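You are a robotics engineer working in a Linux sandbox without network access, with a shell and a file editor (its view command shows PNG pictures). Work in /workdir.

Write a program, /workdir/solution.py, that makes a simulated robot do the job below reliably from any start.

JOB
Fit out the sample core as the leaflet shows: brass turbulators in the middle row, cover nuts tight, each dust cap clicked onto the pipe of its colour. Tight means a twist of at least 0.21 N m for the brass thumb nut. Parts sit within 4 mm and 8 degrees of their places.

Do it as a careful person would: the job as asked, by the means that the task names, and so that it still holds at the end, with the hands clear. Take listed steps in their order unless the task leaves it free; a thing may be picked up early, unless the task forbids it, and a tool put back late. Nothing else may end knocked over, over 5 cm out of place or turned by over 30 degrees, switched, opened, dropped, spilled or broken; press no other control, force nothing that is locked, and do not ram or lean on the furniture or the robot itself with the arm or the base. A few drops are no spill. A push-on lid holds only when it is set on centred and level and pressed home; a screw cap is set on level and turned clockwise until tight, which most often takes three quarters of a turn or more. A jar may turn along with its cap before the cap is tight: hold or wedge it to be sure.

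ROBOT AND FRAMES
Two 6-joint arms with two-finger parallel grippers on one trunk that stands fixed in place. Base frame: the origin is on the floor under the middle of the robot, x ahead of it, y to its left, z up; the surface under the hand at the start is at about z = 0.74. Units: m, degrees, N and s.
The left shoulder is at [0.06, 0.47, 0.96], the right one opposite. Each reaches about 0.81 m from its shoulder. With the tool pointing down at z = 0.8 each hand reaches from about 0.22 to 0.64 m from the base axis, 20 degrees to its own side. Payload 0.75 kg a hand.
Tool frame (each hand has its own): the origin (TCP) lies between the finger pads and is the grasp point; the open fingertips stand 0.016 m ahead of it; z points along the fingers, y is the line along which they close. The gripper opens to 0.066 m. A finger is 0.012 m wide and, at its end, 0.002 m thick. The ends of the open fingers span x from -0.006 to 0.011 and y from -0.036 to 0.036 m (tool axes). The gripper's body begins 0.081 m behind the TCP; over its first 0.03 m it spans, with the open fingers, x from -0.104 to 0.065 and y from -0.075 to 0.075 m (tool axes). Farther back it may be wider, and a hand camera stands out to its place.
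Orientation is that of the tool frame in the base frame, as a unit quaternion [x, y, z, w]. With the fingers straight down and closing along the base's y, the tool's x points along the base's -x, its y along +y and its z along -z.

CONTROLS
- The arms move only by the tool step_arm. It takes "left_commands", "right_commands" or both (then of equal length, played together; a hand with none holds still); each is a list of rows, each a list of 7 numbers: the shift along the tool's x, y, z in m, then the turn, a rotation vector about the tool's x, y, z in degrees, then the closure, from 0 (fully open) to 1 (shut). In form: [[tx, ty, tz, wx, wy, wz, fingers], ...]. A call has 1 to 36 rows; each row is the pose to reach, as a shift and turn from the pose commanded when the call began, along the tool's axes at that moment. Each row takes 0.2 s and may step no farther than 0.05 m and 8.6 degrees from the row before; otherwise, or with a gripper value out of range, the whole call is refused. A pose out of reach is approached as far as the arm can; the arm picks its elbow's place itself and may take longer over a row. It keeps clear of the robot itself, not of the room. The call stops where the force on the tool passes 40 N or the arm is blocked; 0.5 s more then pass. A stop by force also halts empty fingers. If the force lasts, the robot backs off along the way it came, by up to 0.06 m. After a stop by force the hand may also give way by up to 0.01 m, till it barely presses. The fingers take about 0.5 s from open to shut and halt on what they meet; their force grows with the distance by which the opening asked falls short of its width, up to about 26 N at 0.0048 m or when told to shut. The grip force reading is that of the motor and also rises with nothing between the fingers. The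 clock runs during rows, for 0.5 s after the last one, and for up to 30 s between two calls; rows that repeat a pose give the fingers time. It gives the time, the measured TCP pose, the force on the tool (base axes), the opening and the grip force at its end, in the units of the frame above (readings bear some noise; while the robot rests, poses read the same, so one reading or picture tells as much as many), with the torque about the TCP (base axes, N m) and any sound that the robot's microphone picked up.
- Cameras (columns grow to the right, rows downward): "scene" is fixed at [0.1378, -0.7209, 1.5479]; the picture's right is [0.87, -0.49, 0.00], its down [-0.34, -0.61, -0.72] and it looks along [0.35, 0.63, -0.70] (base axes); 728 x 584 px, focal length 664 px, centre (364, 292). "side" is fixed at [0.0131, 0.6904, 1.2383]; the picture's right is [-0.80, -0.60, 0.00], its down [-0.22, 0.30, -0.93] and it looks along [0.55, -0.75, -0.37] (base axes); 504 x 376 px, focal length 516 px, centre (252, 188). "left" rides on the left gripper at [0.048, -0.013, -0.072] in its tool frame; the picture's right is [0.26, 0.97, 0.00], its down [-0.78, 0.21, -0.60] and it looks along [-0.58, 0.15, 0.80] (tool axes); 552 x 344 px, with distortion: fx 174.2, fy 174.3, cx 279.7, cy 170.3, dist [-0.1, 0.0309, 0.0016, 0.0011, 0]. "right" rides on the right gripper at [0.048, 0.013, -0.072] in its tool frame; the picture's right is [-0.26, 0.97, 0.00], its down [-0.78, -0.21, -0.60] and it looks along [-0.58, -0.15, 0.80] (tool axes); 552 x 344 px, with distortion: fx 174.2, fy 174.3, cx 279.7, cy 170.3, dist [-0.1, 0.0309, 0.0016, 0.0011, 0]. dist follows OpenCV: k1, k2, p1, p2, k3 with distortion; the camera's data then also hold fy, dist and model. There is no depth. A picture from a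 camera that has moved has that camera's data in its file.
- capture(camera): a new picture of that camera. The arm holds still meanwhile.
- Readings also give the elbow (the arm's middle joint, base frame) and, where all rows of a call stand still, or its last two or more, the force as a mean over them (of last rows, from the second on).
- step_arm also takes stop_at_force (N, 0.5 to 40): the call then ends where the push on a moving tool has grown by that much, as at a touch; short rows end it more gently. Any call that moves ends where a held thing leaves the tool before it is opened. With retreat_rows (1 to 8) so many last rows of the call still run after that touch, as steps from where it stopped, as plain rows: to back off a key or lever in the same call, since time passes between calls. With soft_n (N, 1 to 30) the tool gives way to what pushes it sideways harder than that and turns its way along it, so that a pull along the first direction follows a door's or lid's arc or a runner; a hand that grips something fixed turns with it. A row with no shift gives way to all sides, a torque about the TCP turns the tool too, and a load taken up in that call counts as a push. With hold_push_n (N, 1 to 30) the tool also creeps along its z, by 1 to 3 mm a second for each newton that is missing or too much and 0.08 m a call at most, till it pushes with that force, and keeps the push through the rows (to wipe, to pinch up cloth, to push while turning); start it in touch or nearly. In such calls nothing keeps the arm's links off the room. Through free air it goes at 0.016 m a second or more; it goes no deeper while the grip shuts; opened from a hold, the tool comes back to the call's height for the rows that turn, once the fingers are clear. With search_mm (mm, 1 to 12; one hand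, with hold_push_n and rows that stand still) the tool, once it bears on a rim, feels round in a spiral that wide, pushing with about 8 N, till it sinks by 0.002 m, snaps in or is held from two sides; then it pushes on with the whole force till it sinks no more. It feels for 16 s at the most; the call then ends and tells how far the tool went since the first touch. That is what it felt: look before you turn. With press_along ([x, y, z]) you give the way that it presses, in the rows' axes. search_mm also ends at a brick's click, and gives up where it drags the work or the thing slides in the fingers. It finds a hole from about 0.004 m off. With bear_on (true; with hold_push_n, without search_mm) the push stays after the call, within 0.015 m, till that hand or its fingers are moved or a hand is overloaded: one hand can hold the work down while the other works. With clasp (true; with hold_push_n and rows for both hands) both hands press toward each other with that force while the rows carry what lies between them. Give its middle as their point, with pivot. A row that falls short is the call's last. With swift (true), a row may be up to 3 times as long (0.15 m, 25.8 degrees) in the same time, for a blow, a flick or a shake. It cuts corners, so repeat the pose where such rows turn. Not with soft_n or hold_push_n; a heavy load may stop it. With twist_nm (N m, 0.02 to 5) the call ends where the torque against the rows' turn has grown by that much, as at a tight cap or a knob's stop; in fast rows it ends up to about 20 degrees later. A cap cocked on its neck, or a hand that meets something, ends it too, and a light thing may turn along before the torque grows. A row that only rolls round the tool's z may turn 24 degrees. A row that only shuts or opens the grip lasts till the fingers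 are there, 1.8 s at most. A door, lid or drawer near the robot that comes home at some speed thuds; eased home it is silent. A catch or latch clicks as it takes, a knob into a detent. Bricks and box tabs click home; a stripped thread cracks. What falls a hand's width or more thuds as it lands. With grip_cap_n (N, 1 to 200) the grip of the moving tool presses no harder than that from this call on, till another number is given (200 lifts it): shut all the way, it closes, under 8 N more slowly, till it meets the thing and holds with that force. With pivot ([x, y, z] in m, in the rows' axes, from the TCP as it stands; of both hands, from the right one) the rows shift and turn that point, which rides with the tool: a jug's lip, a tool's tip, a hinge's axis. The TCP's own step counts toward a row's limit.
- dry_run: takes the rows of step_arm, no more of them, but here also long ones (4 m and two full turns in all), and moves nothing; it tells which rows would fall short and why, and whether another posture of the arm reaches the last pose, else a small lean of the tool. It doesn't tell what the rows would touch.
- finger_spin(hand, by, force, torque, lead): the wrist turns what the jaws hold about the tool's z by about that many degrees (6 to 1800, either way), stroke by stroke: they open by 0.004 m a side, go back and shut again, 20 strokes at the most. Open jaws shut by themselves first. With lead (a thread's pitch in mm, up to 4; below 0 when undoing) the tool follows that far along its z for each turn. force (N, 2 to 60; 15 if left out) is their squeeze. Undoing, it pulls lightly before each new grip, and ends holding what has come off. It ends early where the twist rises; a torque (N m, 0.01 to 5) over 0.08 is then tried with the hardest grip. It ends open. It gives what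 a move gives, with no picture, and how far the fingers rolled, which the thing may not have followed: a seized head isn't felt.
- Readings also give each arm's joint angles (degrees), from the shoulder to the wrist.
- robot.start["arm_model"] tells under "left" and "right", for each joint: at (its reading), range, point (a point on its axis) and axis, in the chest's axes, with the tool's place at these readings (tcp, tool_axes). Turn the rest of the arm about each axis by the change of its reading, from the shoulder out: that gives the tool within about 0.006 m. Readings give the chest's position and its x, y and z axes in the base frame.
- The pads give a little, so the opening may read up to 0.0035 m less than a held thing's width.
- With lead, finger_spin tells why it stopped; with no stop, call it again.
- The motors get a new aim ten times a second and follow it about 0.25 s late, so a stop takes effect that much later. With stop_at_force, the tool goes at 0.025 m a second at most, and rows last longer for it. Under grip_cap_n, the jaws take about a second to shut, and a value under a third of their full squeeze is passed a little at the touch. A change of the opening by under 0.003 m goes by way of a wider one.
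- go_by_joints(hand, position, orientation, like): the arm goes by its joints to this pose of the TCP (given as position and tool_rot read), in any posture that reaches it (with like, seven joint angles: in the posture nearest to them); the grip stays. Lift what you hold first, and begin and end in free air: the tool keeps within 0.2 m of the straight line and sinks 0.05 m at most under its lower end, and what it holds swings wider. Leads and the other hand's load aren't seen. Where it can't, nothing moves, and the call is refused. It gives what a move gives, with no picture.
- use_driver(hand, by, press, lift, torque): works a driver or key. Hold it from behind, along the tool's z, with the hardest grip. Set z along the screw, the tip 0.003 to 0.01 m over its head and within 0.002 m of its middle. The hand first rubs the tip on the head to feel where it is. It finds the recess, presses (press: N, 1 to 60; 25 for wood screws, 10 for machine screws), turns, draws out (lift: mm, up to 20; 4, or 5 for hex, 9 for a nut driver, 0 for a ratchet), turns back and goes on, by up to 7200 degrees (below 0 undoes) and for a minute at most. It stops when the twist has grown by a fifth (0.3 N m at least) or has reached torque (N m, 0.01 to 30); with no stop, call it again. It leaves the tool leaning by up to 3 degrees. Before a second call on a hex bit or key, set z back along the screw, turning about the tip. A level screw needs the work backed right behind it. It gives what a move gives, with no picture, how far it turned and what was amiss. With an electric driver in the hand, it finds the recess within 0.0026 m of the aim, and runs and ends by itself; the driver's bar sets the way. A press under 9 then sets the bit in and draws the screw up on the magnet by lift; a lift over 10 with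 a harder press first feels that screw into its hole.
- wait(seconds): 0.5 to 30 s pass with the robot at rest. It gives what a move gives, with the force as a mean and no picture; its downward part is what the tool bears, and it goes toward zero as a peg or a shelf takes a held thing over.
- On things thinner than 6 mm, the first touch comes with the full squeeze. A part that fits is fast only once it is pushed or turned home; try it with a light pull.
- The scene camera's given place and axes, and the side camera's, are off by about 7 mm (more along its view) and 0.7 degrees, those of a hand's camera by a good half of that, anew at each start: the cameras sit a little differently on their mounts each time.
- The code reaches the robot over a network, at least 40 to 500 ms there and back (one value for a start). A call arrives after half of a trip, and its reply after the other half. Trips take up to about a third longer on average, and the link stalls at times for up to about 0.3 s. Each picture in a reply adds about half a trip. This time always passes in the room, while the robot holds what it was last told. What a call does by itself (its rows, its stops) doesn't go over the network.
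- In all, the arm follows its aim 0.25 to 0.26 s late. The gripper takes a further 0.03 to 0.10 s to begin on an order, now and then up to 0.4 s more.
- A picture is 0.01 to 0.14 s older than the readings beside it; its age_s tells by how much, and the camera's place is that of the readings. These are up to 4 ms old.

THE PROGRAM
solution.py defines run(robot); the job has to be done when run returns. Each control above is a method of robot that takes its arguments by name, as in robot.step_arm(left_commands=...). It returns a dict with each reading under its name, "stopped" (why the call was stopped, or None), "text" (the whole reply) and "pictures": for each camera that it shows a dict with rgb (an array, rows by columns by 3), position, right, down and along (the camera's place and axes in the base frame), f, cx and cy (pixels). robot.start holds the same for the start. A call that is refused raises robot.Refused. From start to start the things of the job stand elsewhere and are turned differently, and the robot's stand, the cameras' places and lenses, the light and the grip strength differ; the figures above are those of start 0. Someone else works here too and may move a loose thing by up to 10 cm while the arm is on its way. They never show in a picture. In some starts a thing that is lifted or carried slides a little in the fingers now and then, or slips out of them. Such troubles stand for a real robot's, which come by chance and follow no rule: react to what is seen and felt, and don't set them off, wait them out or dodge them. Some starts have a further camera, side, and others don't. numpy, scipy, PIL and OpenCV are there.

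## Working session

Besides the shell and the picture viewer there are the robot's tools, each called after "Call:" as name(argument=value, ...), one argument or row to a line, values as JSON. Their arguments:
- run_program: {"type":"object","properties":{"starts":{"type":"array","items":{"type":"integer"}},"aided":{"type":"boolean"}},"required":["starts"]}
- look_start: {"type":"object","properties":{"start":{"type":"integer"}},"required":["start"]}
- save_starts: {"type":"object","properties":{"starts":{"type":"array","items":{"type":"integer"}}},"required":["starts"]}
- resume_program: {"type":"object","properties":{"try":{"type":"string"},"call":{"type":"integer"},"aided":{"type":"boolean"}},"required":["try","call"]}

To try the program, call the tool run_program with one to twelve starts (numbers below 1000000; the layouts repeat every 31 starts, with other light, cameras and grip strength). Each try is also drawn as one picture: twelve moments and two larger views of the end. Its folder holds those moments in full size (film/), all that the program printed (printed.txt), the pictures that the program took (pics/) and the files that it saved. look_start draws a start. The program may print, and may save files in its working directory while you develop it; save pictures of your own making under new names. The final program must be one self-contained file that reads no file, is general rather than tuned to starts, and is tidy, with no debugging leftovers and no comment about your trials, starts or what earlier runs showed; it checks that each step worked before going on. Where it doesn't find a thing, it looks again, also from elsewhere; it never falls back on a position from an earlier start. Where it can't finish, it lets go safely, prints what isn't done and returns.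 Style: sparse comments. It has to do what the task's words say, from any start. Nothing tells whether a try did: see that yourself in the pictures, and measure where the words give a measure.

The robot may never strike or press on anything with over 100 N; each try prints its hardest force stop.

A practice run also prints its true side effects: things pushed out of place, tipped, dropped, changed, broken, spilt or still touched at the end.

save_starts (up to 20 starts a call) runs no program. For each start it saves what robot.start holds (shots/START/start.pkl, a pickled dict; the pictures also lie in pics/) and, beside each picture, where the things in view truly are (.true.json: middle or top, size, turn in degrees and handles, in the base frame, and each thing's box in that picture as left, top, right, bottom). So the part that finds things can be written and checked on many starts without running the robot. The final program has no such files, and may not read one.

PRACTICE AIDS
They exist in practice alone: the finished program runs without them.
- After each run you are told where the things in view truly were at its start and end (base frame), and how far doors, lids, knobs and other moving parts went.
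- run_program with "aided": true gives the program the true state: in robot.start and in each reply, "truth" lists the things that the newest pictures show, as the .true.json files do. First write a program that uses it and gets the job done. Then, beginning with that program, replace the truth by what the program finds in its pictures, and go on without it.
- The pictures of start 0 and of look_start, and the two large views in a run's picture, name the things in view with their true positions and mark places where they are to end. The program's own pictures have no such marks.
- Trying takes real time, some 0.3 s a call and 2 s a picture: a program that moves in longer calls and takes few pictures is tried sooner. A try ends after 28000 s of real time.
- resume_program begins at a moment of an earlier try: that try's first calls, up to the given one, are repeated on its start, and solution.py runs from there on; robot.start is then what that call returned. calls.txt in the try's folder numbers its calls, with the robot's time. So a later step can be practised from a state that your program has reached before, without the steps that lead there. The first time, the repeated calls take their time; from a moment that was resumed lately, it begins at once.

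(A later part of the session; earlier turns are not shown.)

```bash
cd /workdir; ls runs/*/ runs/*/pics | head -70; head -c 9000 runs/003_start0/printed.txt; head -20 runs/003_start0/calls.txt
```

```text
runs/003_start0/:
calls.txt
film
film.png
log.pkl
pics
printed.txt
solution.py

runs/003_start0/pics:
000_left.json
000_left.png
000_right.json
000_right.png
000_scene.json
000_scene.png
000_side.json
000_side.png
003_left.json
003_left.png
006_left.json
006_left.png
008_left.json
008_left.png
010_left.json
010_left.png
013_left.json
013_left.png
015_left.json
015_left.png
016_scene.json
016_scene.png
017_side.json
017_side.png
019_left.json
019_left.png
021_left.json
021_left.png
024_left.json
024_left.png
025_scene.json
025_scene.png
026_side.json
026_side.png
028_left.json
028_left.png
030_left.json
030_left.png
033_left.json
033_left.png
094_right.json
094_right.png
096_right.json
096_right.png
099_right.json
099_right.png
101_right.json
101_right.png
103_right.json
103_right.png
106_right.json
106_right.png
109_right.json
109_right.png
111_right.json
111_right.png
['Refused', 'start']
right cmd [ 0.3  -0.35  1.05] err mm [ 0.2  2.2 -1. ] rot [0.23 0.57 0.  ] F [5.0, 3.2, 1.9] None [26.6, -16.5, 0.0, 109.6, 0.5, 87.5, 26.5] t 2.5 wall 2.47 []
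time_s: 2.5
left_position: [0.3136, 0.165, 1.0728]
left_tool_rot: [0.0, 1.0, 0.004, -0.003]
left_force: [-0.7, 0.4, -0.2]
left_moment: [0.07, 0.01, 0.01]
left_opening: 0.0662
left_gripper_force: 0.0
left_joint angles: [50.3, 7.8, 0.0, 77.7, 0.0, 95.1, 50.2]
left_elbow: [0.1225, 0.3937, 1.244]
right_position: [0.3002, -0.3478, 1.049]
right_tool_rot: [0.0, 1.0, 0.002, -0.005]
right_force: [5.0, 3.2, 1.9]
right_moment: [-0.06, 0.1, -0.03]
right_opening: 0.0659
right_gripper_force: 0.0
right_joint angles: [26.6, -16.5, 0.0, 109.6, 0.5, 87.5, 26.5]
right_elbow: [0.0376, -0.4839, 1.2662]
right joints allow a turn about the tool's z of: [150.0, -200.0]
chest position: [0.0, 0.0001, 0.96]
chest axes: [[1.0, 0.0, 0.0], [0.0, 1.0, 0.0], [0.0, 0.0, 1.0]]
{'stopped': None, 'time_s': 2.5, 'left_position': [0.3136, 0.165, 1.0728], 'left_tool_rot': [0.0, 1.0, 0.004, -0.003], 'left_force': [-0.7, 0.4, -0.2], 'left_moment': [0.07, 0.01, 0.01], 'left_opening': 0.0662, 'left_gripper_force': 0.0, 'left_joint angles': [50.3, 7.8, 0.0, 77.7, 0.0, 95.1, 50.2], 'left_elbow': [0.1225, 0.3937, 1.244], 'right_position': [0.3002, -0.3478, 1.049], 'right_tool_rot': [0.0, 1.0, 0.002, -0.005], 'right_force': [5.0, 3.2, 1.9], 'right_moment': [-0.06, 0.1, -0.03], 'right_opening': 0.0659, 'right_gripper_force': 0.0, 'right_joint angles': [26.6, -16.5, 0.0, 109.6, 0.5, 87.5, 26.5], 'right_elbow': [0.0376, -0.4839, 1.2662], "right joints allow a turn about the tool's z of": [150.0, -200.0], 'chest position': [0.0, 0.0001, 0.96], 'chest axes': [[1.0, 0.0, 0.0], [0.0, 1.0, 0.0], [0.0, 0.0, 1.0]], 'truth': [{'name': 'steel turbulator', 'centre': [0.429, 0.25, 0.786], 'size': [0.028, 0.018, 0.08], 'yaw': -86.0, 'tilt': 0, 'foot_top_z': [0.746, 0.826]}, {'name': 'steel turbulator', 'centre': [0.447, 0.172, 0.786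], 'size': [0.028, 0.018, 0.08], 'yaw': -77.0, 'tilt': 0, 'foot_top_z': [0.746, 0.826]}, {'name': 'steel turbulator', 'centre': [0.473, 0.261, 0.786], 'size': [0.028, 0.018, 0.08], 'yaw': -68.0, 'tilt': 0, 'foot_top_z': [0.746, 0.826]}, {'name': 'steel turbulator', 'centre': [0.483, 0.222, 0.786], 'size': [0.028, 0.018, 0.08], 'yaw': -86.0, 'tilt': 0, 'foot_top_z': [0.746, 0.826]}, {'name': 'steel turbulator', 'centre': [0.527, 0.232, 0.786], 'size': [0.028, 0.018, 0.08], 'yaw': -77.0, 'tilt': 0, 'foot_top_z': [0.746, 0.826]}, {'name': 'steel turbulator', 'centre': [0.537, 0.194, 0.786], 'size': [0.028, 0.018, 0.08], 'yaw': -68.0, 'tilt': 0, 'foot_top_z': [0.746, 0.826]}, {'name': 'steel turbulator', 'centre': [0.563, 0.282, 0.786], 'size': [0.028, 0.018, 0.08], 'yaw': -86.0, 'tilt': 0, 'foot_top_z': [0.746, 0.826]}, {'name': 'steel turbulator', 'centre': [0.572, 0.243, 0.786], 'size': [0.028, 0.018, 0.08], 'yaw': -77.0, 'tilt': 0, 'foot_top_z': [0.746, 0.826]}, {'name': 'brass turbulator', 'centre': [0.438, 0.211, 0.786], 'size': [0.028, 0.018, 0.08], 'yaw': -68.0, 'tilt': 0, 'foot_top_z': [0.746, 0.826]}, {'name': 'brass turbulator', 'centre': [0.492, 0.183, 0.786], 'size': [0.028, 0.018, 0.08], 'yaw': -86.0, 'tilt': 0, 'foot_top_z': [0.746, 0.826]}, {'name': 'brass turbulator', 'centre': [0.518, 0.271, 0.786], 'size': [0.028, 0.018, 0.08], 'yaw': -77.0, 'tilt': 0, 'foot_top_z': [0.746, 0.826]}, {'name': 'header gasket', 'centre': [0.502, -0.328, 0.757], 'size': [0.2, 0.124, 0.002], 'yaw': -75.0, 'tilt': 0, 'foot_top_z': [0.756, 0.758]}, {'name': 'header cover', 'centre': [0.675, -0.349, 0.765], 'size': [0.2, 0.12, 0.05], 'yaw': -96.0, 'tilt': 0, 'foot_top_z': [0.74, 0.79]}, {'name': 'brass thumb nut', 'centre': [0.377, -0.04, 0.747], 'size': [0.028, 0.028, 0.015], 'yaw':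 -120.0, 'tilt': 0, 'foot_top_z': [0.74, 0.755]}, {'name': 'brass thumb nut', 'centre': [0.282, -0.318, 0.747], 'size': [0.028, 0.028, 0.015], 'yaw': -72.0, 'tilt': 0, 'foot_top_z': [0.74, 0.755]}, {'name': 'red dust cap', 'centre': [0.322, -0.043, 0.748], 'size': [0.023, 0.023, 0.017], 'yaw': -20.0, 'tilt': 0, 'foot_top_z': [0.74, 0.757]}]}
left cmd [0.45 0.23 0.95] err mm [-3.1 -0.1  3.1] rot [-0.23  0.34  0.23] F [-5.1, 2.2, -0.4] None [31.7, 21.0, 0.0, 81.6, 0.4, 77.5, 31.8] t 4.5 wall 1.97 []
pic left wall 1.13
taken
['stopped', 'text', 'taken', 'truth', 'pictures']
left cmd [0.5  0.23 0.9 ] err mm [-4.   0.8  4.5] rot [-0.23  0.46  0.11] F [-6.8, 3.1, -0.2] None [28.6, 31.9, 0.0, 73.4, 0.4, 75.0, 28.5] t 6.0 wall 1.44 []
pic left wall 1.80
left cmd [0.5  0.23 0.87] err mm [ 0.1 -1.3  6.9] rot [-0.43 -0.28 -0.48] F [1.5, -1.1, 2.3] None [28.6, 34.0, 0.0, 75.2, 0.4, 70.4, 40.9] t 7.4 wall 1.24 []
pic left wall 1.10
left cmd [0.5  0.23 0.87] err mm [ 0.  -1.3  3.1] rot [-0.48 -0.06  0.24] F [-2.5, 1.1, 0.8] None [28.5, 34.4, 0.0, 75.4, 0.5, 70.0, -48.5] t 10.9 wall 3.04 []
pic left wall 1.10
left cmd [0.5  0.23 0.87] err mm [-0.3 -1.2  2.7] rot [-0.5   0.11  0.07] F [-0.8, 0.4, 1.4] None [28.5, 34.4, 0.0, 75.3, 0.5, 70.2, -48.5] t 12.4 wall 1.62 []
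pic left wall 1.11
left cmd [0.5  0.23 0.87] err mm [-0.1 -1.1  2.5] rot [-0.5   0.11  0.07] F [-0.9, 0.2, 1.0] None [28.5, 34.5, 0.0, 75.3, 0.5, 70.2, -48.5] t 13.8 wall 1.04 []
pic left wall 1.06
pic scene wall 1.17
pic side wall 1.35
left cmd [0.5  0.1  0.92] err mm [-0.8 -0.6  1.3] rot [-0.4   0.08  0.4 ] F [-7.7, 6.6, -1.5] None [40.0, 52.9, 0.0, 31.7, 0.3, 95.2, -49.6] t 16.2 wall 1.87 []
pic left wall 1.17
left cmd [0.52 0.   0.88] err mm [-18.6  87.   33.3] rot [-0.08  0.24  0.16] F [-5.3, 4.5, -0.9] None [40.9, 61.0, 0.0, 17.6, 0.2, 101.7, -49.0] t 17.4 wall 1.06 []
pic left wall 1.19
left cmd [0.52 0.   0.88] err mm [-18.7  86.4  31.6] rot [ 0.11  0.34 -0.46] F [-2.5, 2.4, -0.3] None [40.9, 61.6, 0.0, 16.6, 0.2, 102.1, 40.6] t 20.9 wall 3.65 []
pic left wall 1.53
pic scene wall 1.22
pic side wall 0.73
left cmd [0.55 0.   0.95] err mm [-16.4  85.9  14.3] rot [ 1.34  1.87 -0.12] F [9.6, -8.1, 1.0] None [45.6, 41.3, 0.0, 49.8, -21.8, 70.6, 49.2] t 23.5 wall 1.85 []
pic left wall 1.13
left cmd [0.58 0.06 0.97] err mm [-17.6  83.2  15.7] rot [0.92 1.62 0.13] F [9.3, -7.4, 2.1] None [39.0, 35.9, 0.0, 55.4, -19.5, 67.7, 42.8] t 25.1 wall 1.19 []
pic left wall 1.06
left cmd [ 0.58 -0.06  0.97] err mm [-20.1 133.   32.6] rot [-0.11  0.57 -0.03] F [-4.3, 4.7, -0.8] None [44.6, 54.8, 0.0, 17.3, -20.2, 86.3, 42.0] t 26.7 wall 1.30 []
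pic left wall 1.55
left cmd [0.52 0.   0.9 ] err mm [-19.2 131.   15.5] rot [ 0.69  1.15 -0.23] F [9.8, -8.4, 0.1] None [37.5, 47.4, 0.0, 43.4, 0.2, 90.6, 37.3] t 28.6 wall 1.46 []
small steps
left cmd [0.5215 0.     0.9   ] err mm [-21.7 132.8  16.5] rot [ 0.8   1.49 -0.23] F [0.0, -0.5, -2.7] None [37.4, 47.1, 0.0, 43.8, 0.3, 90.8, 37.1] t 29.5 wall 0.77 []
left cmd [0.523 0.    0.9  ] err mm [-21.8 132.4  20.8] rot [ 0.46  1.15 -0.23] F [-2.6, 2.1, -2.4] None [37.3, 47.0, 0.0, 43.1, 0.4, 91.2, 37.0] t 30.4 wall 0.78 []
left cmd [0.5245 0.     0.9   ] err mm [-20.  131.   30.2] rot [-0.11  0.34 -0.23] F [-6.9, 5.7, -1.5] None [37.2, 46.9, 0.0, 41.4, 0.4, 91.9, 36.9] t 31.2 wall 0.82 []
left cmd [0.526 0.    0.9  ] err mm [-19.5 131.7  35.9] rot [-0.46  0.   -0.23] F [-9.8, 7.2, -2.3] None [37.0, 46.9, 0.0, 40.4, 0.4, 92.5, 36.8] t 32.1 wall 0.91 []
left cmd [0.5275 0.     0.9   ] err mm [-19.8 131.3  36.1] rot [-0.46  0.   -0.23] F [-9.2, 6.8, -2.1] None [37.0, 47.3, 0.0, 39.7, 0.4, 92.8, 36.7] t 33.2 wall 1.46 []
left cmd [0.529 0.    0.9  ] err mm [-20.3 131.1  36.4] rot [-0.46  0.   -0.23] F [-10.2, 8.2, -2.3] None [36.9, 47.7, 0.0, 38.8, 0.4, 93.2, 36.7] t 34.0 wall 0.80 []
left cmd [0.5305 0.     0.9   ] err mm [-20.5 131.   36.6] rot [-0.46 -0.11 -0.23] F [-10.1, 6.2, -2.9] None [36.9, 48.0, 0.0, 38.1, 0.4, 93.5, 36.6] t 34.9 wall 0.80 []
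left cmd [0.532 0.    0.9  ] err mm [-20.  131.7  36.8] rot [-0.46  0.   -0.23] F [-9.6, 6.9, -3.1] None [36.7, 48.6, 0.0, 37.0, 0.4, 94.1, 36.4] t 35.8 wall 0.81 []
left cmd [0.5305 0.     0.9   ] err mm [-18.7 131.7  36. ] rot [-0.46  0.11 -0.23] F [2.7, -2.1, 1.5] None [36.7, 48.7, 0.0, 37.1, 0.4, 94.1, 36.4] t 36.7 wall 0.84 []
left cmd [0.529 0.    0.9  ] err mm [-18.2 132.7  30. ] rot [-0.11  0.46 -0.23] F [5.3, -4.2, 1.7] None [36.7, 48.7, 0.0, 38.1, 0.4, 93.6, 36.4] t 37.5 wall 0.82 []
left cmd [0.5275 0.     0.9   ] err mm [-18.3 134.   23.3] rot [ 0.34  1.15 -0.23] F [8.9, -6.8, 1.4] None [36.7, 48.8, 0.0, 39.3, 0.4, 93.1, 36.4] t 38.4 wall 1.48 []
left cmd [0.526 0.    0.9  ] err mm [-18.1 134.8  18.5] rot [ 0.57  1.49 -0.23] F [10.5, -6.4, 0.9] None [36.7, 48.8, 0.0, 40.2, 0.4, 92.6, 36.4] t 39.3 wall 0.79 []
left cmd [0.5245 0.     0.9   ] err mm [-17.6 134.3  17.4] rot [ 0.69  1.49 -0.34] F [10.5, -8.1, 0.7] None [36.8, 48.8, 0.0, 40.4, 0.4, 92.5, 36.5] t 40.1 wall 0.79 []
left cmd [0.523 0.    0.9  ] err mm [-17.5 134.4  15.8] rot [ 0.8   1.72 -0.34] F [11.7, -8.8, 1.4] None [36.8, 48.4, 0.0, 41.4, 0.4, 92.0, 36.5] t 41.0 wall 0.92 []
left cmd [0.5215 0.     0.9   ] err mm [-17.8 134.1 2.5 s step_arm
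2 4.5 s step_arm
3 4.7 s capture
4 6.0 s step_arm
5 6.2 s capture
6 7.4 s step_arm
7 7.5 s capture
8 10.9 s step_arm
9 11.1 s capture
10 12.4 s step_arm
11 12.6 s capture
12 13.8 s step_arm
13 13.9 s capture
14 14.2 s capture
15 14.4 s capture
16 16.2 s step_arm
17 16.4 s capture
18 17.4 s step_arm
19 17.5 s capture
20 20.9 s step_arm
```

View /workdir/runs/003_start0/film.png

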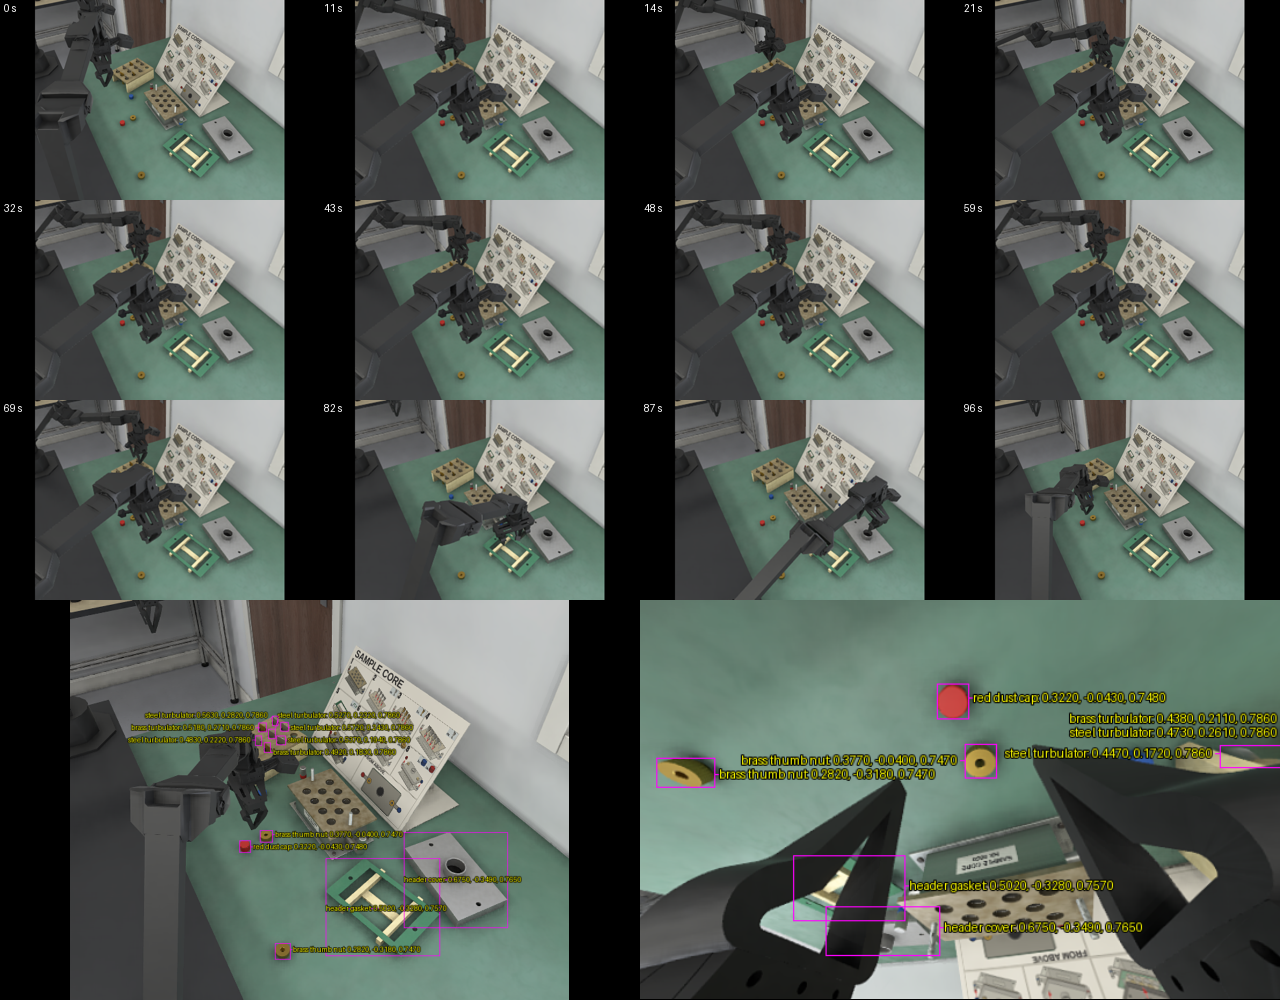

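```bash
cd /workdir; cat > mont.py <<'EOF'
import sys,cv2,numpy as np
def mont(files,out='v/a.png',cols=3,k=1.0,crop=None):
    ims=[]
    for f in files:
        im=cv2.imread(f) if isinstance(f,str) else f
        if crop: im=im[crop[1]:crop[3],crop[0]:crop[2]]
        im=cv2.resize(im,None,fx=k,fy=k,interpolation=cv2.INTER_CUBIC if k>1 else cv2.INTER_AREA)
        if isinstance(f,str): cv2.putText(im,f.split('/')[-1][:-4],(4,16),0,.55,(0,255,255),1)
        ims.append(im)
    H=max(i.shape[0] for i in ims);W=max(i.shape[1] for i in ims)
    ims=[cv2.copyMakeBorder(i,0,H-i.shape[0]+2,0,W-i.shape[1]+2,cv2.BORDER_CONSTANT) for i in ims]
    while len(ims)%cols: ims.append(np.zeros_like(ims[0]))
    cv2.imwrite(out,np.vstack([np.hstack(ims[i:i+cols]) for i in range(0,len(ims),cols)]))
if __name__=='__main__':
    import argparse
    a=argparse.ArgumentParser();a.add_argument('f',nargs='+');a.add_argument('-o',default='v/a.png');a.add_argument('-c',type=int,default=3);a.add_argument('-k',type=float,default=1);a.add_argument('-r',type=int,nargs=4)
    a=a.parse_args();mont(a.f,a.o,a.c,a.k,a.r)
EOF
P=runs/003_start0/pics; python3 mont.py $P/0{03,06,08,10,13,15,19,21,24,28,30,33}_left.png -k 1.15; python3 mont.py $P/{094,096,099,101,103,106,109,111}_right.png -o v/b.png -k 1.15
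```

```text
(no output)
```

View /workdir/v/a.png

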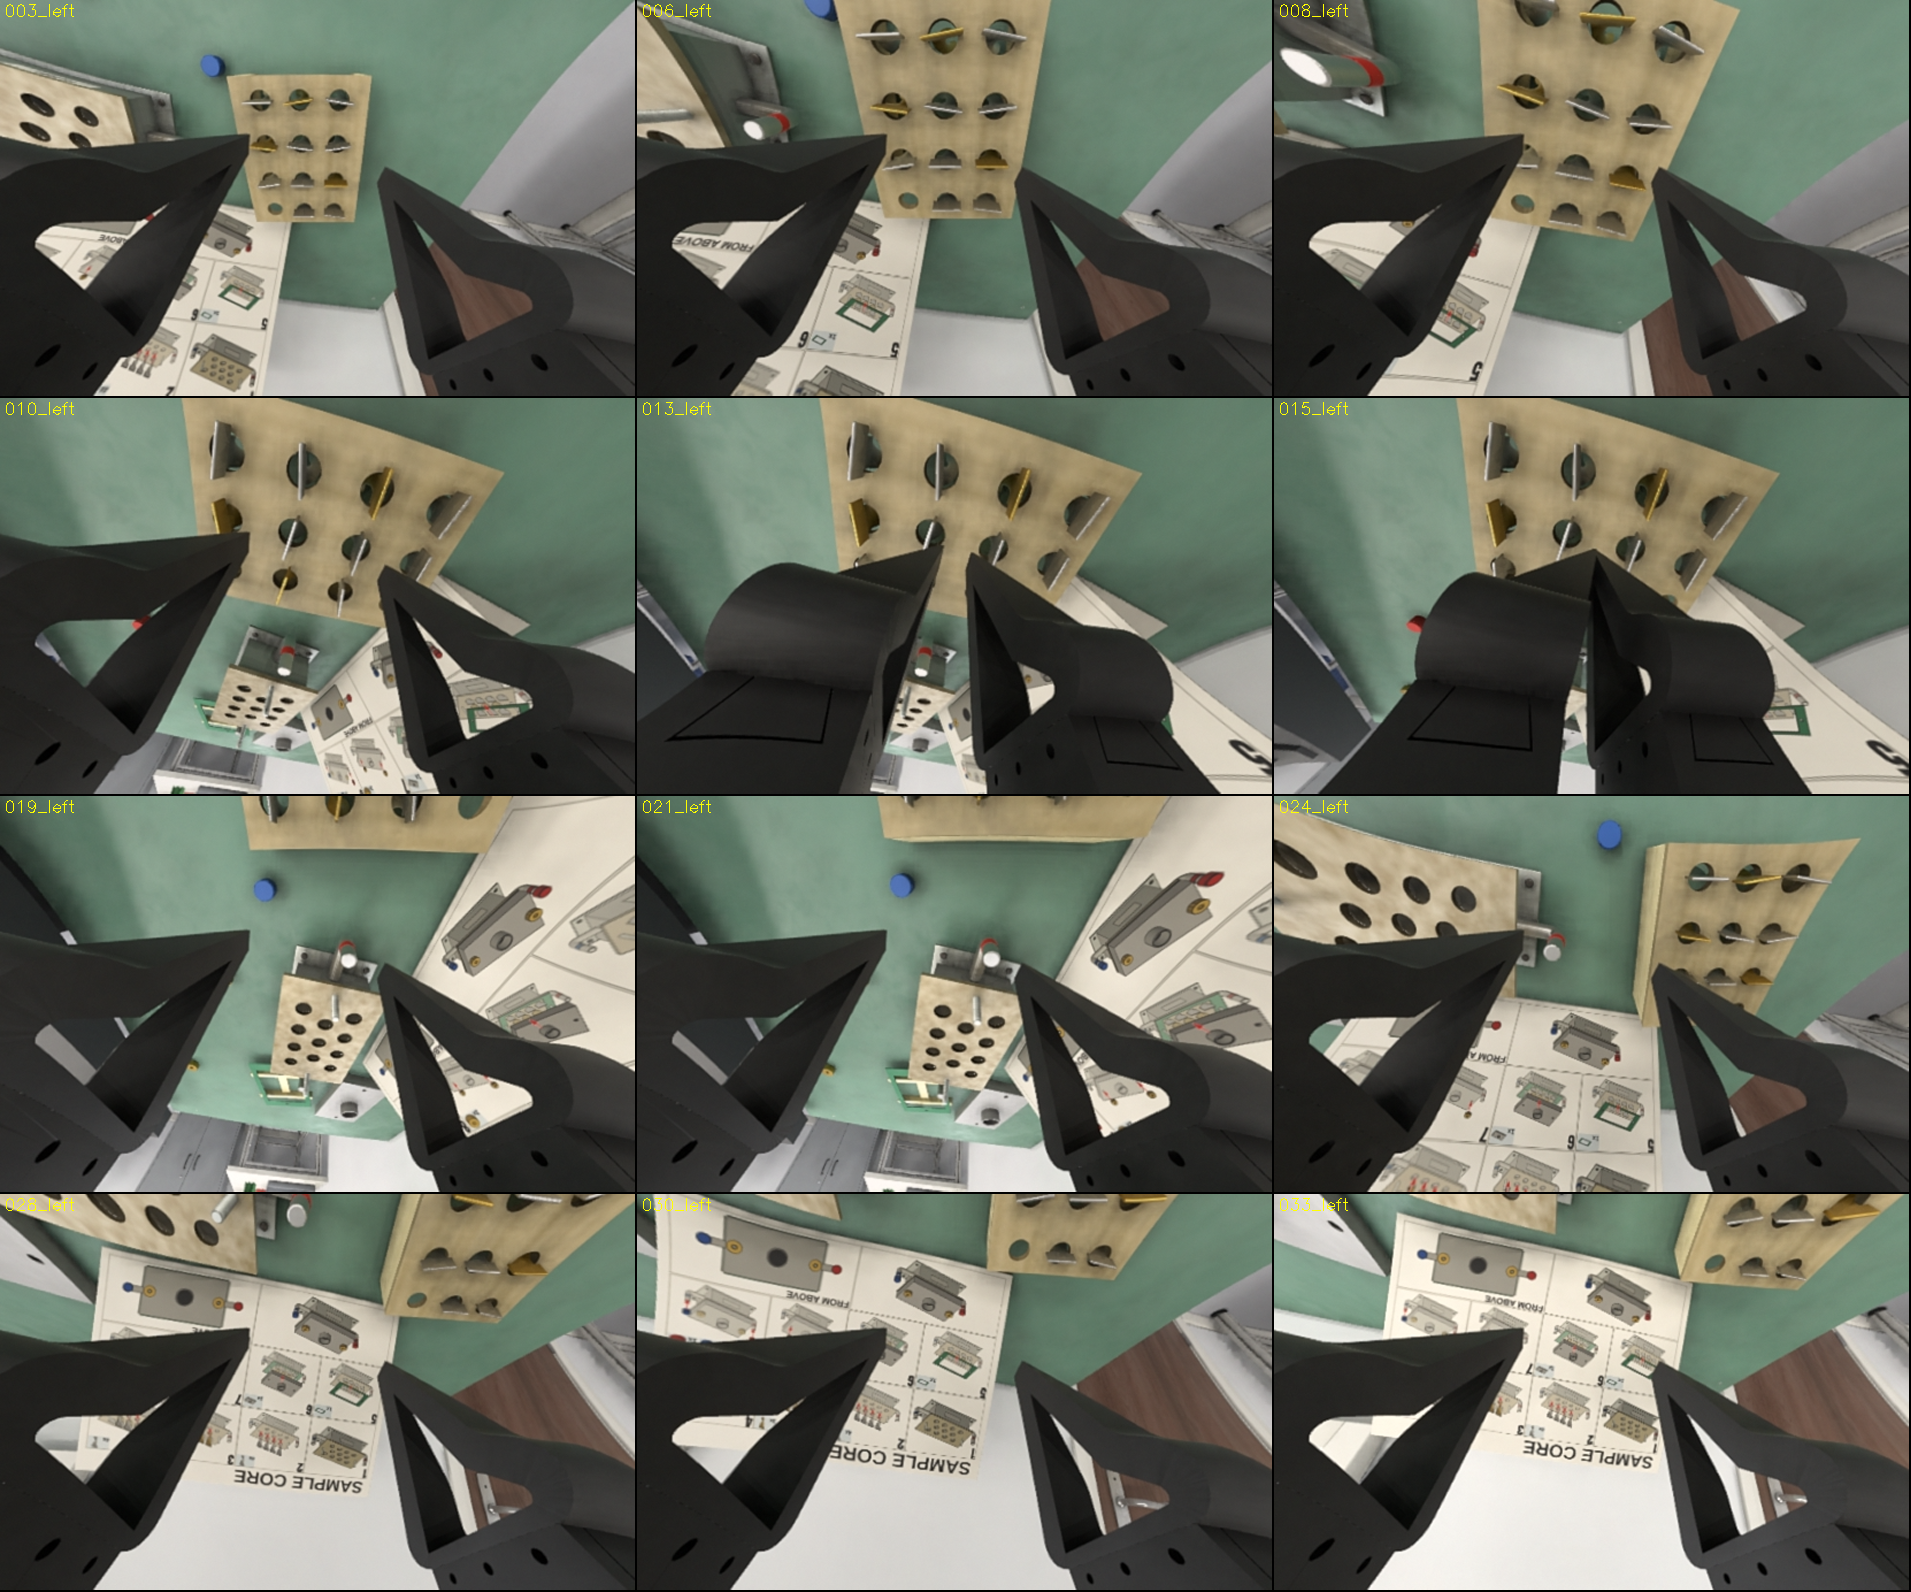

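View /workdir/v/b.png

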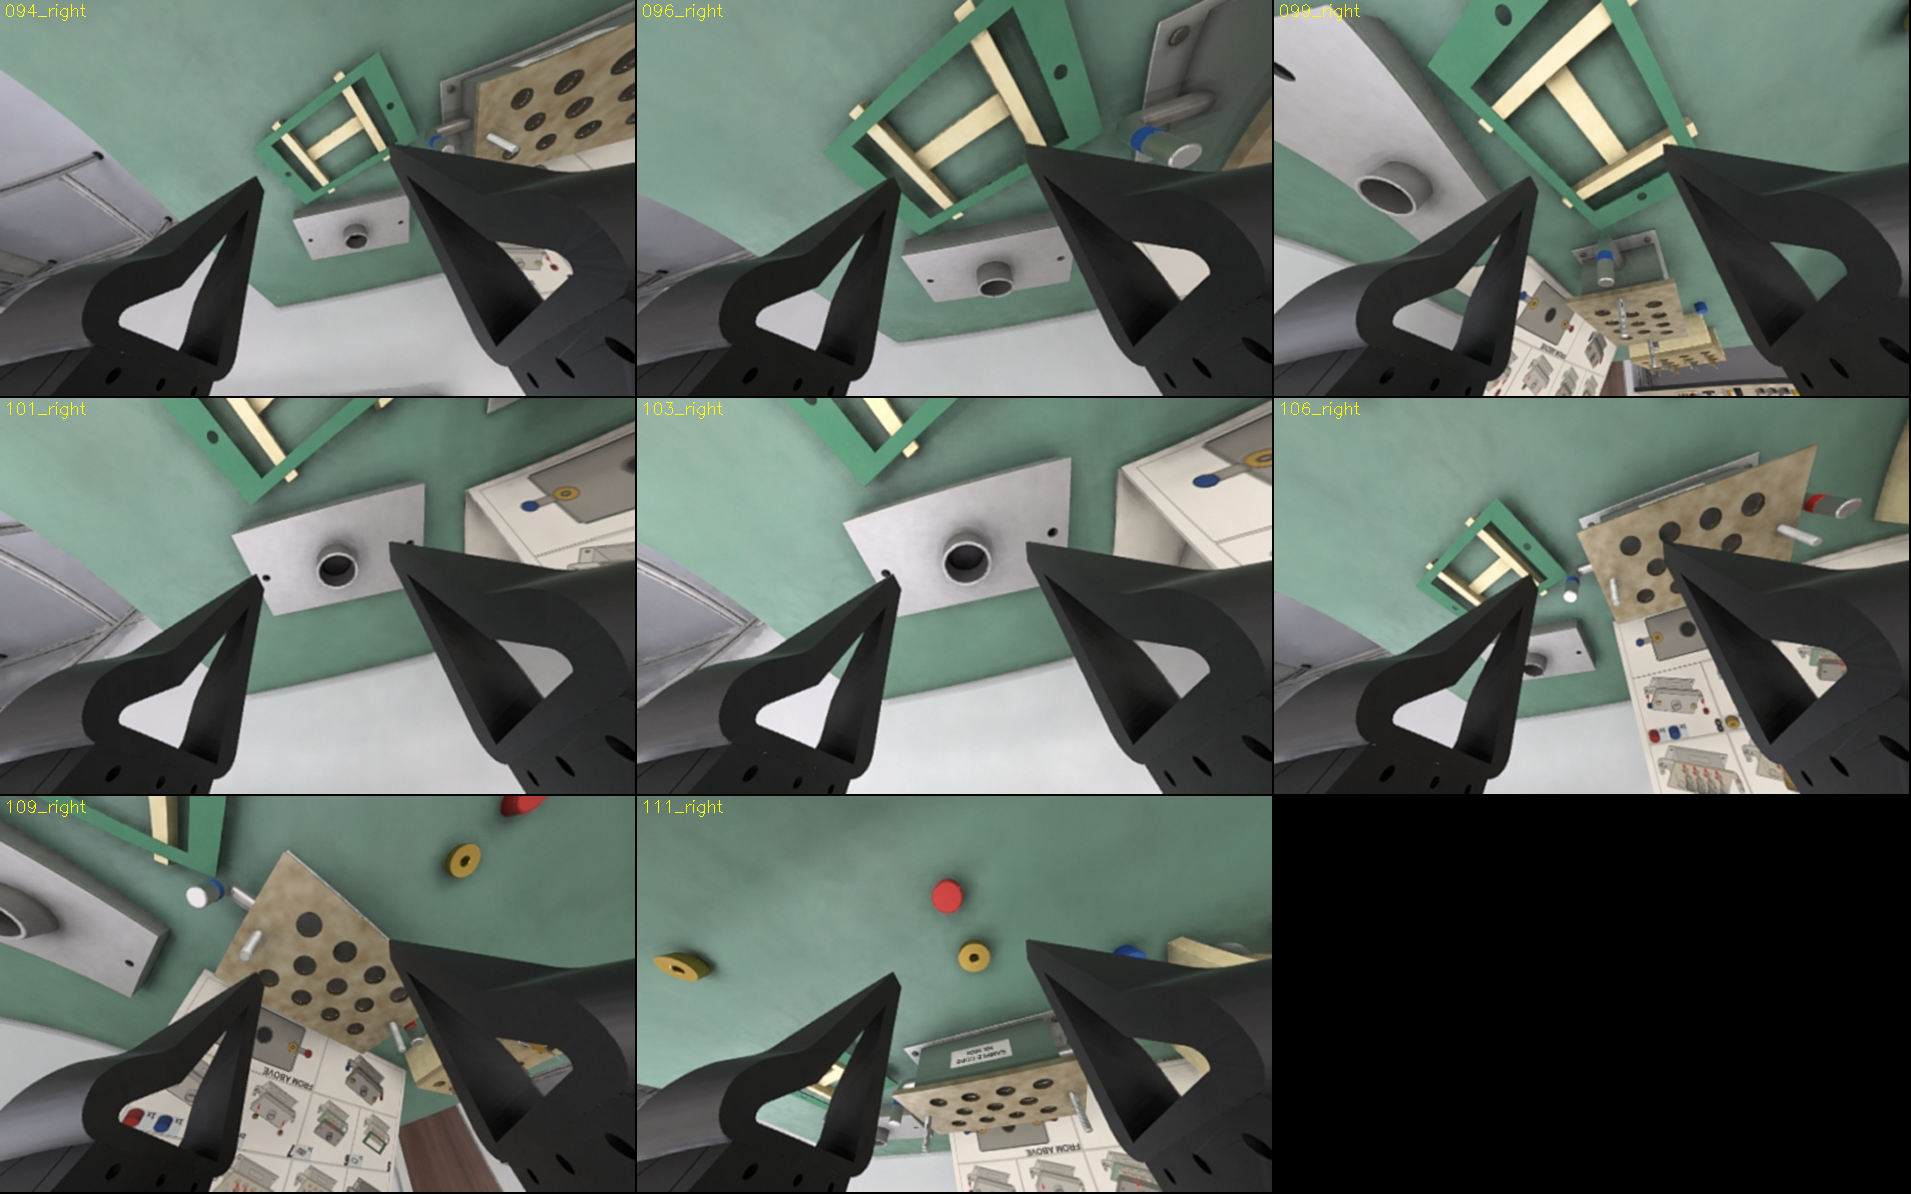

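```bash
cd /workdir; cat > cam.py <<'EOF'
import numpy as np, cv2, pickle, json
class Cam:
    def __init__(s,p):
        s.o=np.array(p['position'],float)
        R=np.array([p['right'],p['down'],p['along']],float).T
        u,_,vt=np.linalg.svd(R);s.R=u@vt
        s.K=np.array([[p['f'],0,p['cx']],[0,p.get('fy',p['f']),p['cy']],[0,0,1.]])
        s.D=np.array(p.get('dist',np.zeros(5)),float);s.rgb=p.get('rgb')
    def pc(s,X):
        X=np.asarray(X,float);x=X[...,0]/X[...,2];y=X[...,1]/X[...,2];k1,k2,p1,p2,k3=s.D
        r=x*x+y*y;g=1+r*(k1+r*(k2+r*k3))
        return np.stack([s.K[0,0]*(x*g+2*p1*x*y+p2*(r+2*x*x))+s.K[0,2],s.K[1,1]*(y*g+p1*(r+2*y*y)+2*p2*x*y)+s.K[1,2]],-1)
    def proj(s,X): return s.pc((np.asarray(X)-s.o)@s.R)
    def rayc(s,uv):
        uv=np.asarray(uv,float);n=cv2.undistortPointsIter(uv.reshape(-1,1,2),s.K,s.D,None,None,(3,50,1e-9)).reshape(uv.shape)
        return np.concatenate([n,np.ones(n.shape[:-1]+(1,))],-1)
    def ray(s,uv):
        d=s.rayc(uv)@s.R.T;return d/np.linalg.norm(d,axis=-1,keepdims=True)
    def onz(s,uv,z):
        d=s.ray(uv);return s.o+d*((z-s.o[2])/d[...,2])[...,None]
def tri(cs,uvs):
    A=np.zeros((3,3));b=np.zeros(3)
    for c,uv in zip(cs,uvs):
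        d=c.ray(uv);M=np.eye(3)-np.outer(d,d);A+=M;b+=M@c.o
    return np.linalg.solve(A,b)
def start(s): return pickle.load(open(f'/workdir/shots/{s}/start.pkl','rb'))
def truth(s):
    T={}
    for c in ('scene','side','left','right'):
        for t in json.load(open(f'/workdir/shots/{s}/pics/000_{c}.true.json'))['things']: T[(t['name'],tuple(t['centre']))]=t
    return list(T.values())
def loadpic(f):
    p=json.load(open(f+'.json'));p['rgb']=cv2.imread(f+'.png')[...,::-1].copy();return p
EOF
python3 -c "
from cam import *
np.set_printoptions(precision=4,suppress=True)
st=start(0);a=Cam(st['pictures']['scene']);b=Cam(st['pictures']['side'])
A=lambda p:(np.array(p)+.5)/3.2-.5+[200,50]
B=lambda p:(np.array(p)+.5)/3.6-.5+[20,100]
P={'h':[((572,690),(775,445)),((465,733),(876,478)),((538,733),(847,449)),((610,734),(821,421)),((501,778),(917,452)),((575,778),(888,424)),((649,778),(861,399)),((540,825),(957,428)),((615,826),(927,402)),((692,827),(899,377)),((579,874),(994,405))],
'corner':[((376,708),(876,526)),((582,630),(683,461)),((793,861),(897,346)),((573,957),(1079,395))],'stud':[((492,628),(793,416)),((492,683),(794,480)),((670,833),(974,317)),((669,891),(972,376))],'pipe':[((448,622),(731,512)),((727,953),(1017,345))],
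'rack':[((222,613),(808,652)),((465,478),(452,570)),((315,380),(254,727)),((404,470),(453,607))],'nut':[((275,935),(1112,630))],'cap':[((176,978),(1216,661))]}
for k,v in P.items():
    for p,q in v:
        X=tri([a,b],[A(p),B(q)]);print(k,X,np.hypot(X[0]-.06,X[1]-.47).round(3),np.hypot(X[0]-.06,X[1]+.47).round(3))
"
```

```text
h [ 0.5675 -0.009   0.8086] 0.698 0.686
h [ 0.5032 -0.0108  0.808 ] 0.654 0.638
h [ 0.5354 -0.0293  0.8082] 0.689 0.648
h [ 0.567  -0.0482  0.8087] 0.725 0.66
h [ 0.5035 -0.0487  0.808 ] 0.682 0.612
h [ 0.5354 -0.0672  0.8085] 0.717 0.623
h [ 0.5672 -0.0856  0.8086] 0.752 0.636
h [ 0.5038 -0.0872  0.8078] 0.712 0.586
h [ 0.5357 -0.1055  0.8079] 0.747 0.599
h [ 0.5681 -0.1246  0.8081] 0.782 0.614
h [ 0.5039 -0.1251  0.8079] 0.742 0.562
corner [0.4732 0.0302 0.8067] 0.603 0.649
corner [0.5971 0.0319 0.8067] 0.693 0.735
corner [ 0.599  -0.1664  0.8062] 0.834 0.619
corner [ 0.4749 -0.1687  0.8067] 0.762 0.513
stud [0.5346 0.0177 0.8445] 0.656 0.681
stud [0.5343 0.0169 0.808 ] 0.656 0.68
stud [ 0.5359 -0.1523  0.8445] 0.783 0.572
stud [ 0.5367 -0.1541  0.8066] 0.785 0.572
pipe [0.5345 0.0679 0.8115] 0.622 0.717
pipe [ 0.5369 -0.2032  0.8102] 0.825 0.546
rack [0.4327 0.1395 0.806 ] 0.498 0.714
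rack [0.6066 0.1844 0.8071] 0.617 0.853
rack [0.5735 0.3201 0.8074] 0.535 0.942
rack [0.5791 0.2084 0.8079] 0.581 0.854
nut [ 0.3786 -0.0404  0.7493] 0.602 0.535
cap [ 0.3238 -0.0439  0.7505] 0.578 0.501
```

```bash
cd /workdir; cat > t1.py <<'EOF'
from cam import *
np.set_printoptions(precision=3,suppress=True)
H=np.array([(-.032,y) for y in(-.057,-.019,.019,.057)]+[(0,y) for y in(-.038,0,.038)]+[(.032,y) for y in(-.057,-.019,.019,.057)])
def top(c,z,x0,x1,y0,y1,res):
    xs=np.arange(x0,x1,res);ys=np.arange(y0,y1,res)
    X=np.stack(list(np.meshgrid(xs,ys,indexing='ij'))+[np.full((len(xs),len(ys)),z)],-1)
    uv=c.proj(X).astype(np.float32)
    return cv2.remap(c.rgb,uv[...,0],uv[...,1],cv2.INTER_LINEAR)
out={}
for s in range(31):
    st=start(s);res=[]
    for n in('scene','side'):
        c=Cam(st['pictures'][n]);im=top(c,.812,.3,.8,-.3,.3,.002)
        g=np.log(im.astype(np.float32).mean(2)+10)
        d=cv2.GaussianBlur(g,(0,0),6)-cv2.GaussianBlur(g,(0,0),2.5);d=np.clip(d,-.15,.15)
        best=(-9,)
        for a in np.arange(-40,40,1.):
            R=np.array([[np.cos(np.radians(a)),-np.sin(np.radians(a))],[np.sin(np.radians(a)),np.cos(np.radians(a))]])
            S=sum(np.roll(d,(-int(round(p[0]/.002)),-int(round(p[1]/.002))),(0,1)) for p in H@R.T)
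            S=cv2.GaussianBlur(S,(0,0),1)
            i,j=np.unravel_index(S.argmax(),S.shape)
            if S[i,j]>best[0]: best=(S[i,j],.3+i*.002,-.3+j*.002,a)
        res.append(best)
    b=max(res);_,x,y,a=b;u=np.array([-np.sin(np.radians(a)),np.cos(np.radians(a))]);c=np.array([x,y]);out[s]=(x,y,a)
    dl=lambda p:np.linalg.norm(p-[.06,.47]);dr=lambda p:np.linalg.norm(p-[.06,-.47])
    print(s,np.array(res[0]),np.array(res[1]),'| stud L %.3f(r %.3f) R %.3f(l %.3f) ctr l %.3f r %.3f'%(dl(c+.085*u),dr(c+.085*u),dr(c-.085*u),dl(c-.085*u),dl(c),dr(c)))
pickle.dump(out,open('cores.pkl','wb'))
EOF
python3 t1.py
```

```text
0 [ 1.65   0.528 -0.076  1.   ] [ 1.65   0.54  -0.066 -1.   ] | stud L 0.660(r 0.686) R 0.575(l 0.784) ctr l 0.720 r 0.627
1 [1.65  0.59  0.034 1.   ] [1.65  0.586 0.028 1.   ] | stud L 0.634(r 0.791) R 0.677(l 0.744) ctr l 0.686 r 0.731
2 [ 1.65   0.536 -0.076 -1.   ] [ 1.65   0.536 -0.074 -1.   ] | stud L 0.664(r 0.676) R 0.566(l 0.790) ctr l 0.724 r 0.618
3 [ 1.65  0.54  0.   -2.  ] [ 1.65   0.536 -0.032 -1.   ] | stud L 0.634(r 0.708) R 0.591(l 0.755) ctr l 0.692 r 0.647
4 [ 1.65   0.634  0.026 -1.   ] [1.61  0.64  0.032 1.   ] | stud L 0.678(r 0.818) R 0.705(l 0.779) ctr l 0.726 r 0.759
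5 [ 1.65   0.528 -0.018 -1.   ] [ 1.65   0.542 -0.028 -1.   ] | stud L 0.619(r 0.713) R 0.594(l 0.739) ctr l 0.676 r 0.651
6 [ 1.381  0.572 -0.078 -1.   ] [ 1.65   0.532 -0.07  -1.   ] | stud L 0.657(r 0.678) R 0.566(l 0.782) ctr l 0.717 r 0.619
7 [ 1.649  0.55  -0.044 -1.   ] [ 1.589  0.54  -0.046  0.   ] | stud L 0.652(r 0.709) R 0.596(l 0.773) ctr l 0.710 r 0.649
8 [ 1.65   0.592 -0.05   1.   ] [ 1.65   0.584 -0.074  1.   ] | stud L 0.686(r 0.732) R 0.630(l 0.807) ctr l 0.744 r 0.678
9 [ 1.65   0.548 -0.062 -1.   ] [ 1.649  0.546 -0.054 -1.   ] | stud L 0.663(r 0.695) R 0.584(l 0.786) ctr l 0.722 r 0.636
10 [ 1.452  0.61  -0.008 -4.   ] [ 1.65   0.594  0.014 -1.   ] | stud L 0.651(r 0.781) R 0.665(l 0.759) ctr l 0.702 r 0.721
11 [ 1.649  0.546  0.034 -1.   ] [ 1.649  0.536  0.03  -1.   ] | stud L 0.595(r 0.755) R 0.630(l 0.708) ctr l 0.648 r 0.690
12 [1.366 0.526 0.01  2.   ] [1.65  0.54  0.022 1.   ] | stud L 0.601(r 0.750) R 0.630(l 0.718) ctr l 0.657 r 0.687
13 [ 1.65   0.53  -0.076 -1.   ] [ 1.649  0.538 -0.074  1.   ] | stud L 0.659(r 0.672) R 0.561(l 0.786) ctr l 0.720 r 0.613
14 [ 1.65   0.542 -0.07   1.   ] [ 1.65   0.524 -0.046  1.   ] | stud L 0.662(r 0.683) R 0.577(l 0.790) ctr l 0.724 r 0.626
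15 [ 1.65   0.58  -0.006  1.   ] [ 1.65   0.58  -0.006 -1.   ] | stud L 0.649(r 0.755) R 0.645(l 0.766) ctr l 0.705 r 0.697
16 [ 1.231  0.544  0.058 13.   ] [ 1.649  0.538 -0.064 -1.   ] | stud L 0.657(r 0.686) R 0.575(l 0.781) ctr l 0.717 r 0.627
17 [ 1.608  0.526  0.04  -6.   ] [ 1.636  0.542  0.034 -1.   ] | stud L 0.597(r 0.762) R 0.638(l 0.709) ctr l 0.650 r 0.697
18 [ 1.348  0.542  0.026 -2.   ] [1.646 0.544 0.044 1.   ] | stud L 0.591(r 0.769) R 0.648(l 0.705) ctr l 0.645 r 0.706
19 [ 1.65   0.534 -0.048  1.   ] [ 1.641  0.518 -0.078  1.   ] | stud L 0.641(r 0.693) R 0.583(l 0.768) ctr l 0.702 r 0.635
20 [1.65  0.53  0.042 0.   ] [ 1.65   0.542  0.03  -1.   ] | stud L 0.582(r 0.760) R 0.635(l 0.696) ctr l 0.636 r 0.695
21 [ 1.65   0.574 -0.02  -1.   ] [ 1.65   0.576 -0.008 -1.   ] | stud L 0.656(r 0.743) R 0.629(l 0.770) ctr l 0.710 r 0.683
22 [ 1.65   0.532 -0.026 -1.   ] [ 1.649  0.542 -0.014 -3.   ] | stud L 0.627(r 0.710) R 0.592(l 0.748) ctr l 0.685 r 0.648
23 [ 1.65   0.534 -0.066 -1.   ] [ 1.507  0.532 -0.08  -1.   ] | stud L 0.655(r 0.682) R 0.570(l 0.780) ctr l 0.716 r 0.623
24 [ 1.65   0.524 -0.142 -1.   ] [ 1.644  0.552 -0.07   1.   ] | stud L 0.703(r 0.622) R 0.522(l 0.836) ctr l 0.768 r 0.568
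25 [ 1.65  0.53 -0.02 -1.  ] [ 1.649  0.536 -0.012  1.   ] | stud L 0.622(r 0.713) R 0.594(l 0.742) ctr l 0.679 r 0.651
26 [1.65  0.54  0.042 1.   ] [1.65  0.544 0.014 2.   ] | stud L 0.589(r 0.765) R 0.644(l 0.704) ctr l 0.643 r 0.702
27 [ 1.65   0.532 -0.072 -1.   ] [ 1.65   0.534 -0.068 -1.   ] | stud L 0.658(r 0.676) R 0.565(l 0.784) ctr l 0.719 r 0.617
28 [ 1.65   0.516 -0.062  1.   ] [ 1.65   0.556 -0.07   1.   ] | stud L 0.637(r 0.671) R 0.560(l 0.768) ctr l 0.701 r 0.612
29 [1.345 0.468 0.074 0.   ] [ 1.65   0.546 -0.022  1.   ] | stud L 0.633(r 0.720) R 0.608(l 0.755) ctr l 0.692 r 0.661
30 [ 1.65   0.594 -0.064 -1.   ] [ 1.65   0.586 -0.058  0.   ] | stud L 0.688(r 0.724) R 0.619(l 0.808) ctr l 0.745 r 0.668
```

```bash
cd /workdir; python3 -c "
from cam import *
from mont import mont
from scipy.spatial.transform import Rotation as Ro
ims=[]
for s,cn,h in ((9,'scene','left'),(4,'scene','right'),(6,'side','left'),(8,'side','left'),(0,'side','left'),(7,'scene','left')):
    st=start(s);c=Cam(st['pictures'][cn]);p=np.array(st[h+'_position']);R=Ro.from_quat(st[h+'_tool_rot']).as_matrix()
    u=c.proj(p+R@[0,0,-.08]);d=np.linalg.norm(p-c.o);w=.15*c.K[0,0]/d;k=620/(2*w)
    M=np.array([[k,0,310-k*u[0]],[0,k,310-k*u[1]]]);im=cv2.warpAffine(c.rgb[...,::-1],M,(620,620),flags=cv2.INTER_CUBIC)
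    im=(255*(im/255.)**.6).astype(np.uint8)
    sg=-1 if h=='left' else 1
    for X in([0,0,0],[.048,sg*.013,-.072],[-.102,0,-.096],[0,0,-.2],[0,.036,.016],[0,-.036,.016]):
        q=c.proj(p+R@X)*k+M[:,2];cv2.circle(im,tuple(int(x) for x in q),3,(0,0,255),-1)
    ims.append(im)
mont(ims)
im=cv2.imread('shots/6/pics/000_side.png')[80:290,0:200];a=cv2.resize(im,None,fx=5,fy=5,interpolation=cv2.INTER_CUBIC)
im=cv2.imread('shots/5/pics/000_scene.png')[120:520,0:310];b=cv2.resize(im,None,fx=3,fy=3,interpolation=cv2.INTER_CUBIC)
mont([a,b],'v/b.png',2)
"
```

```text
(no output)
```

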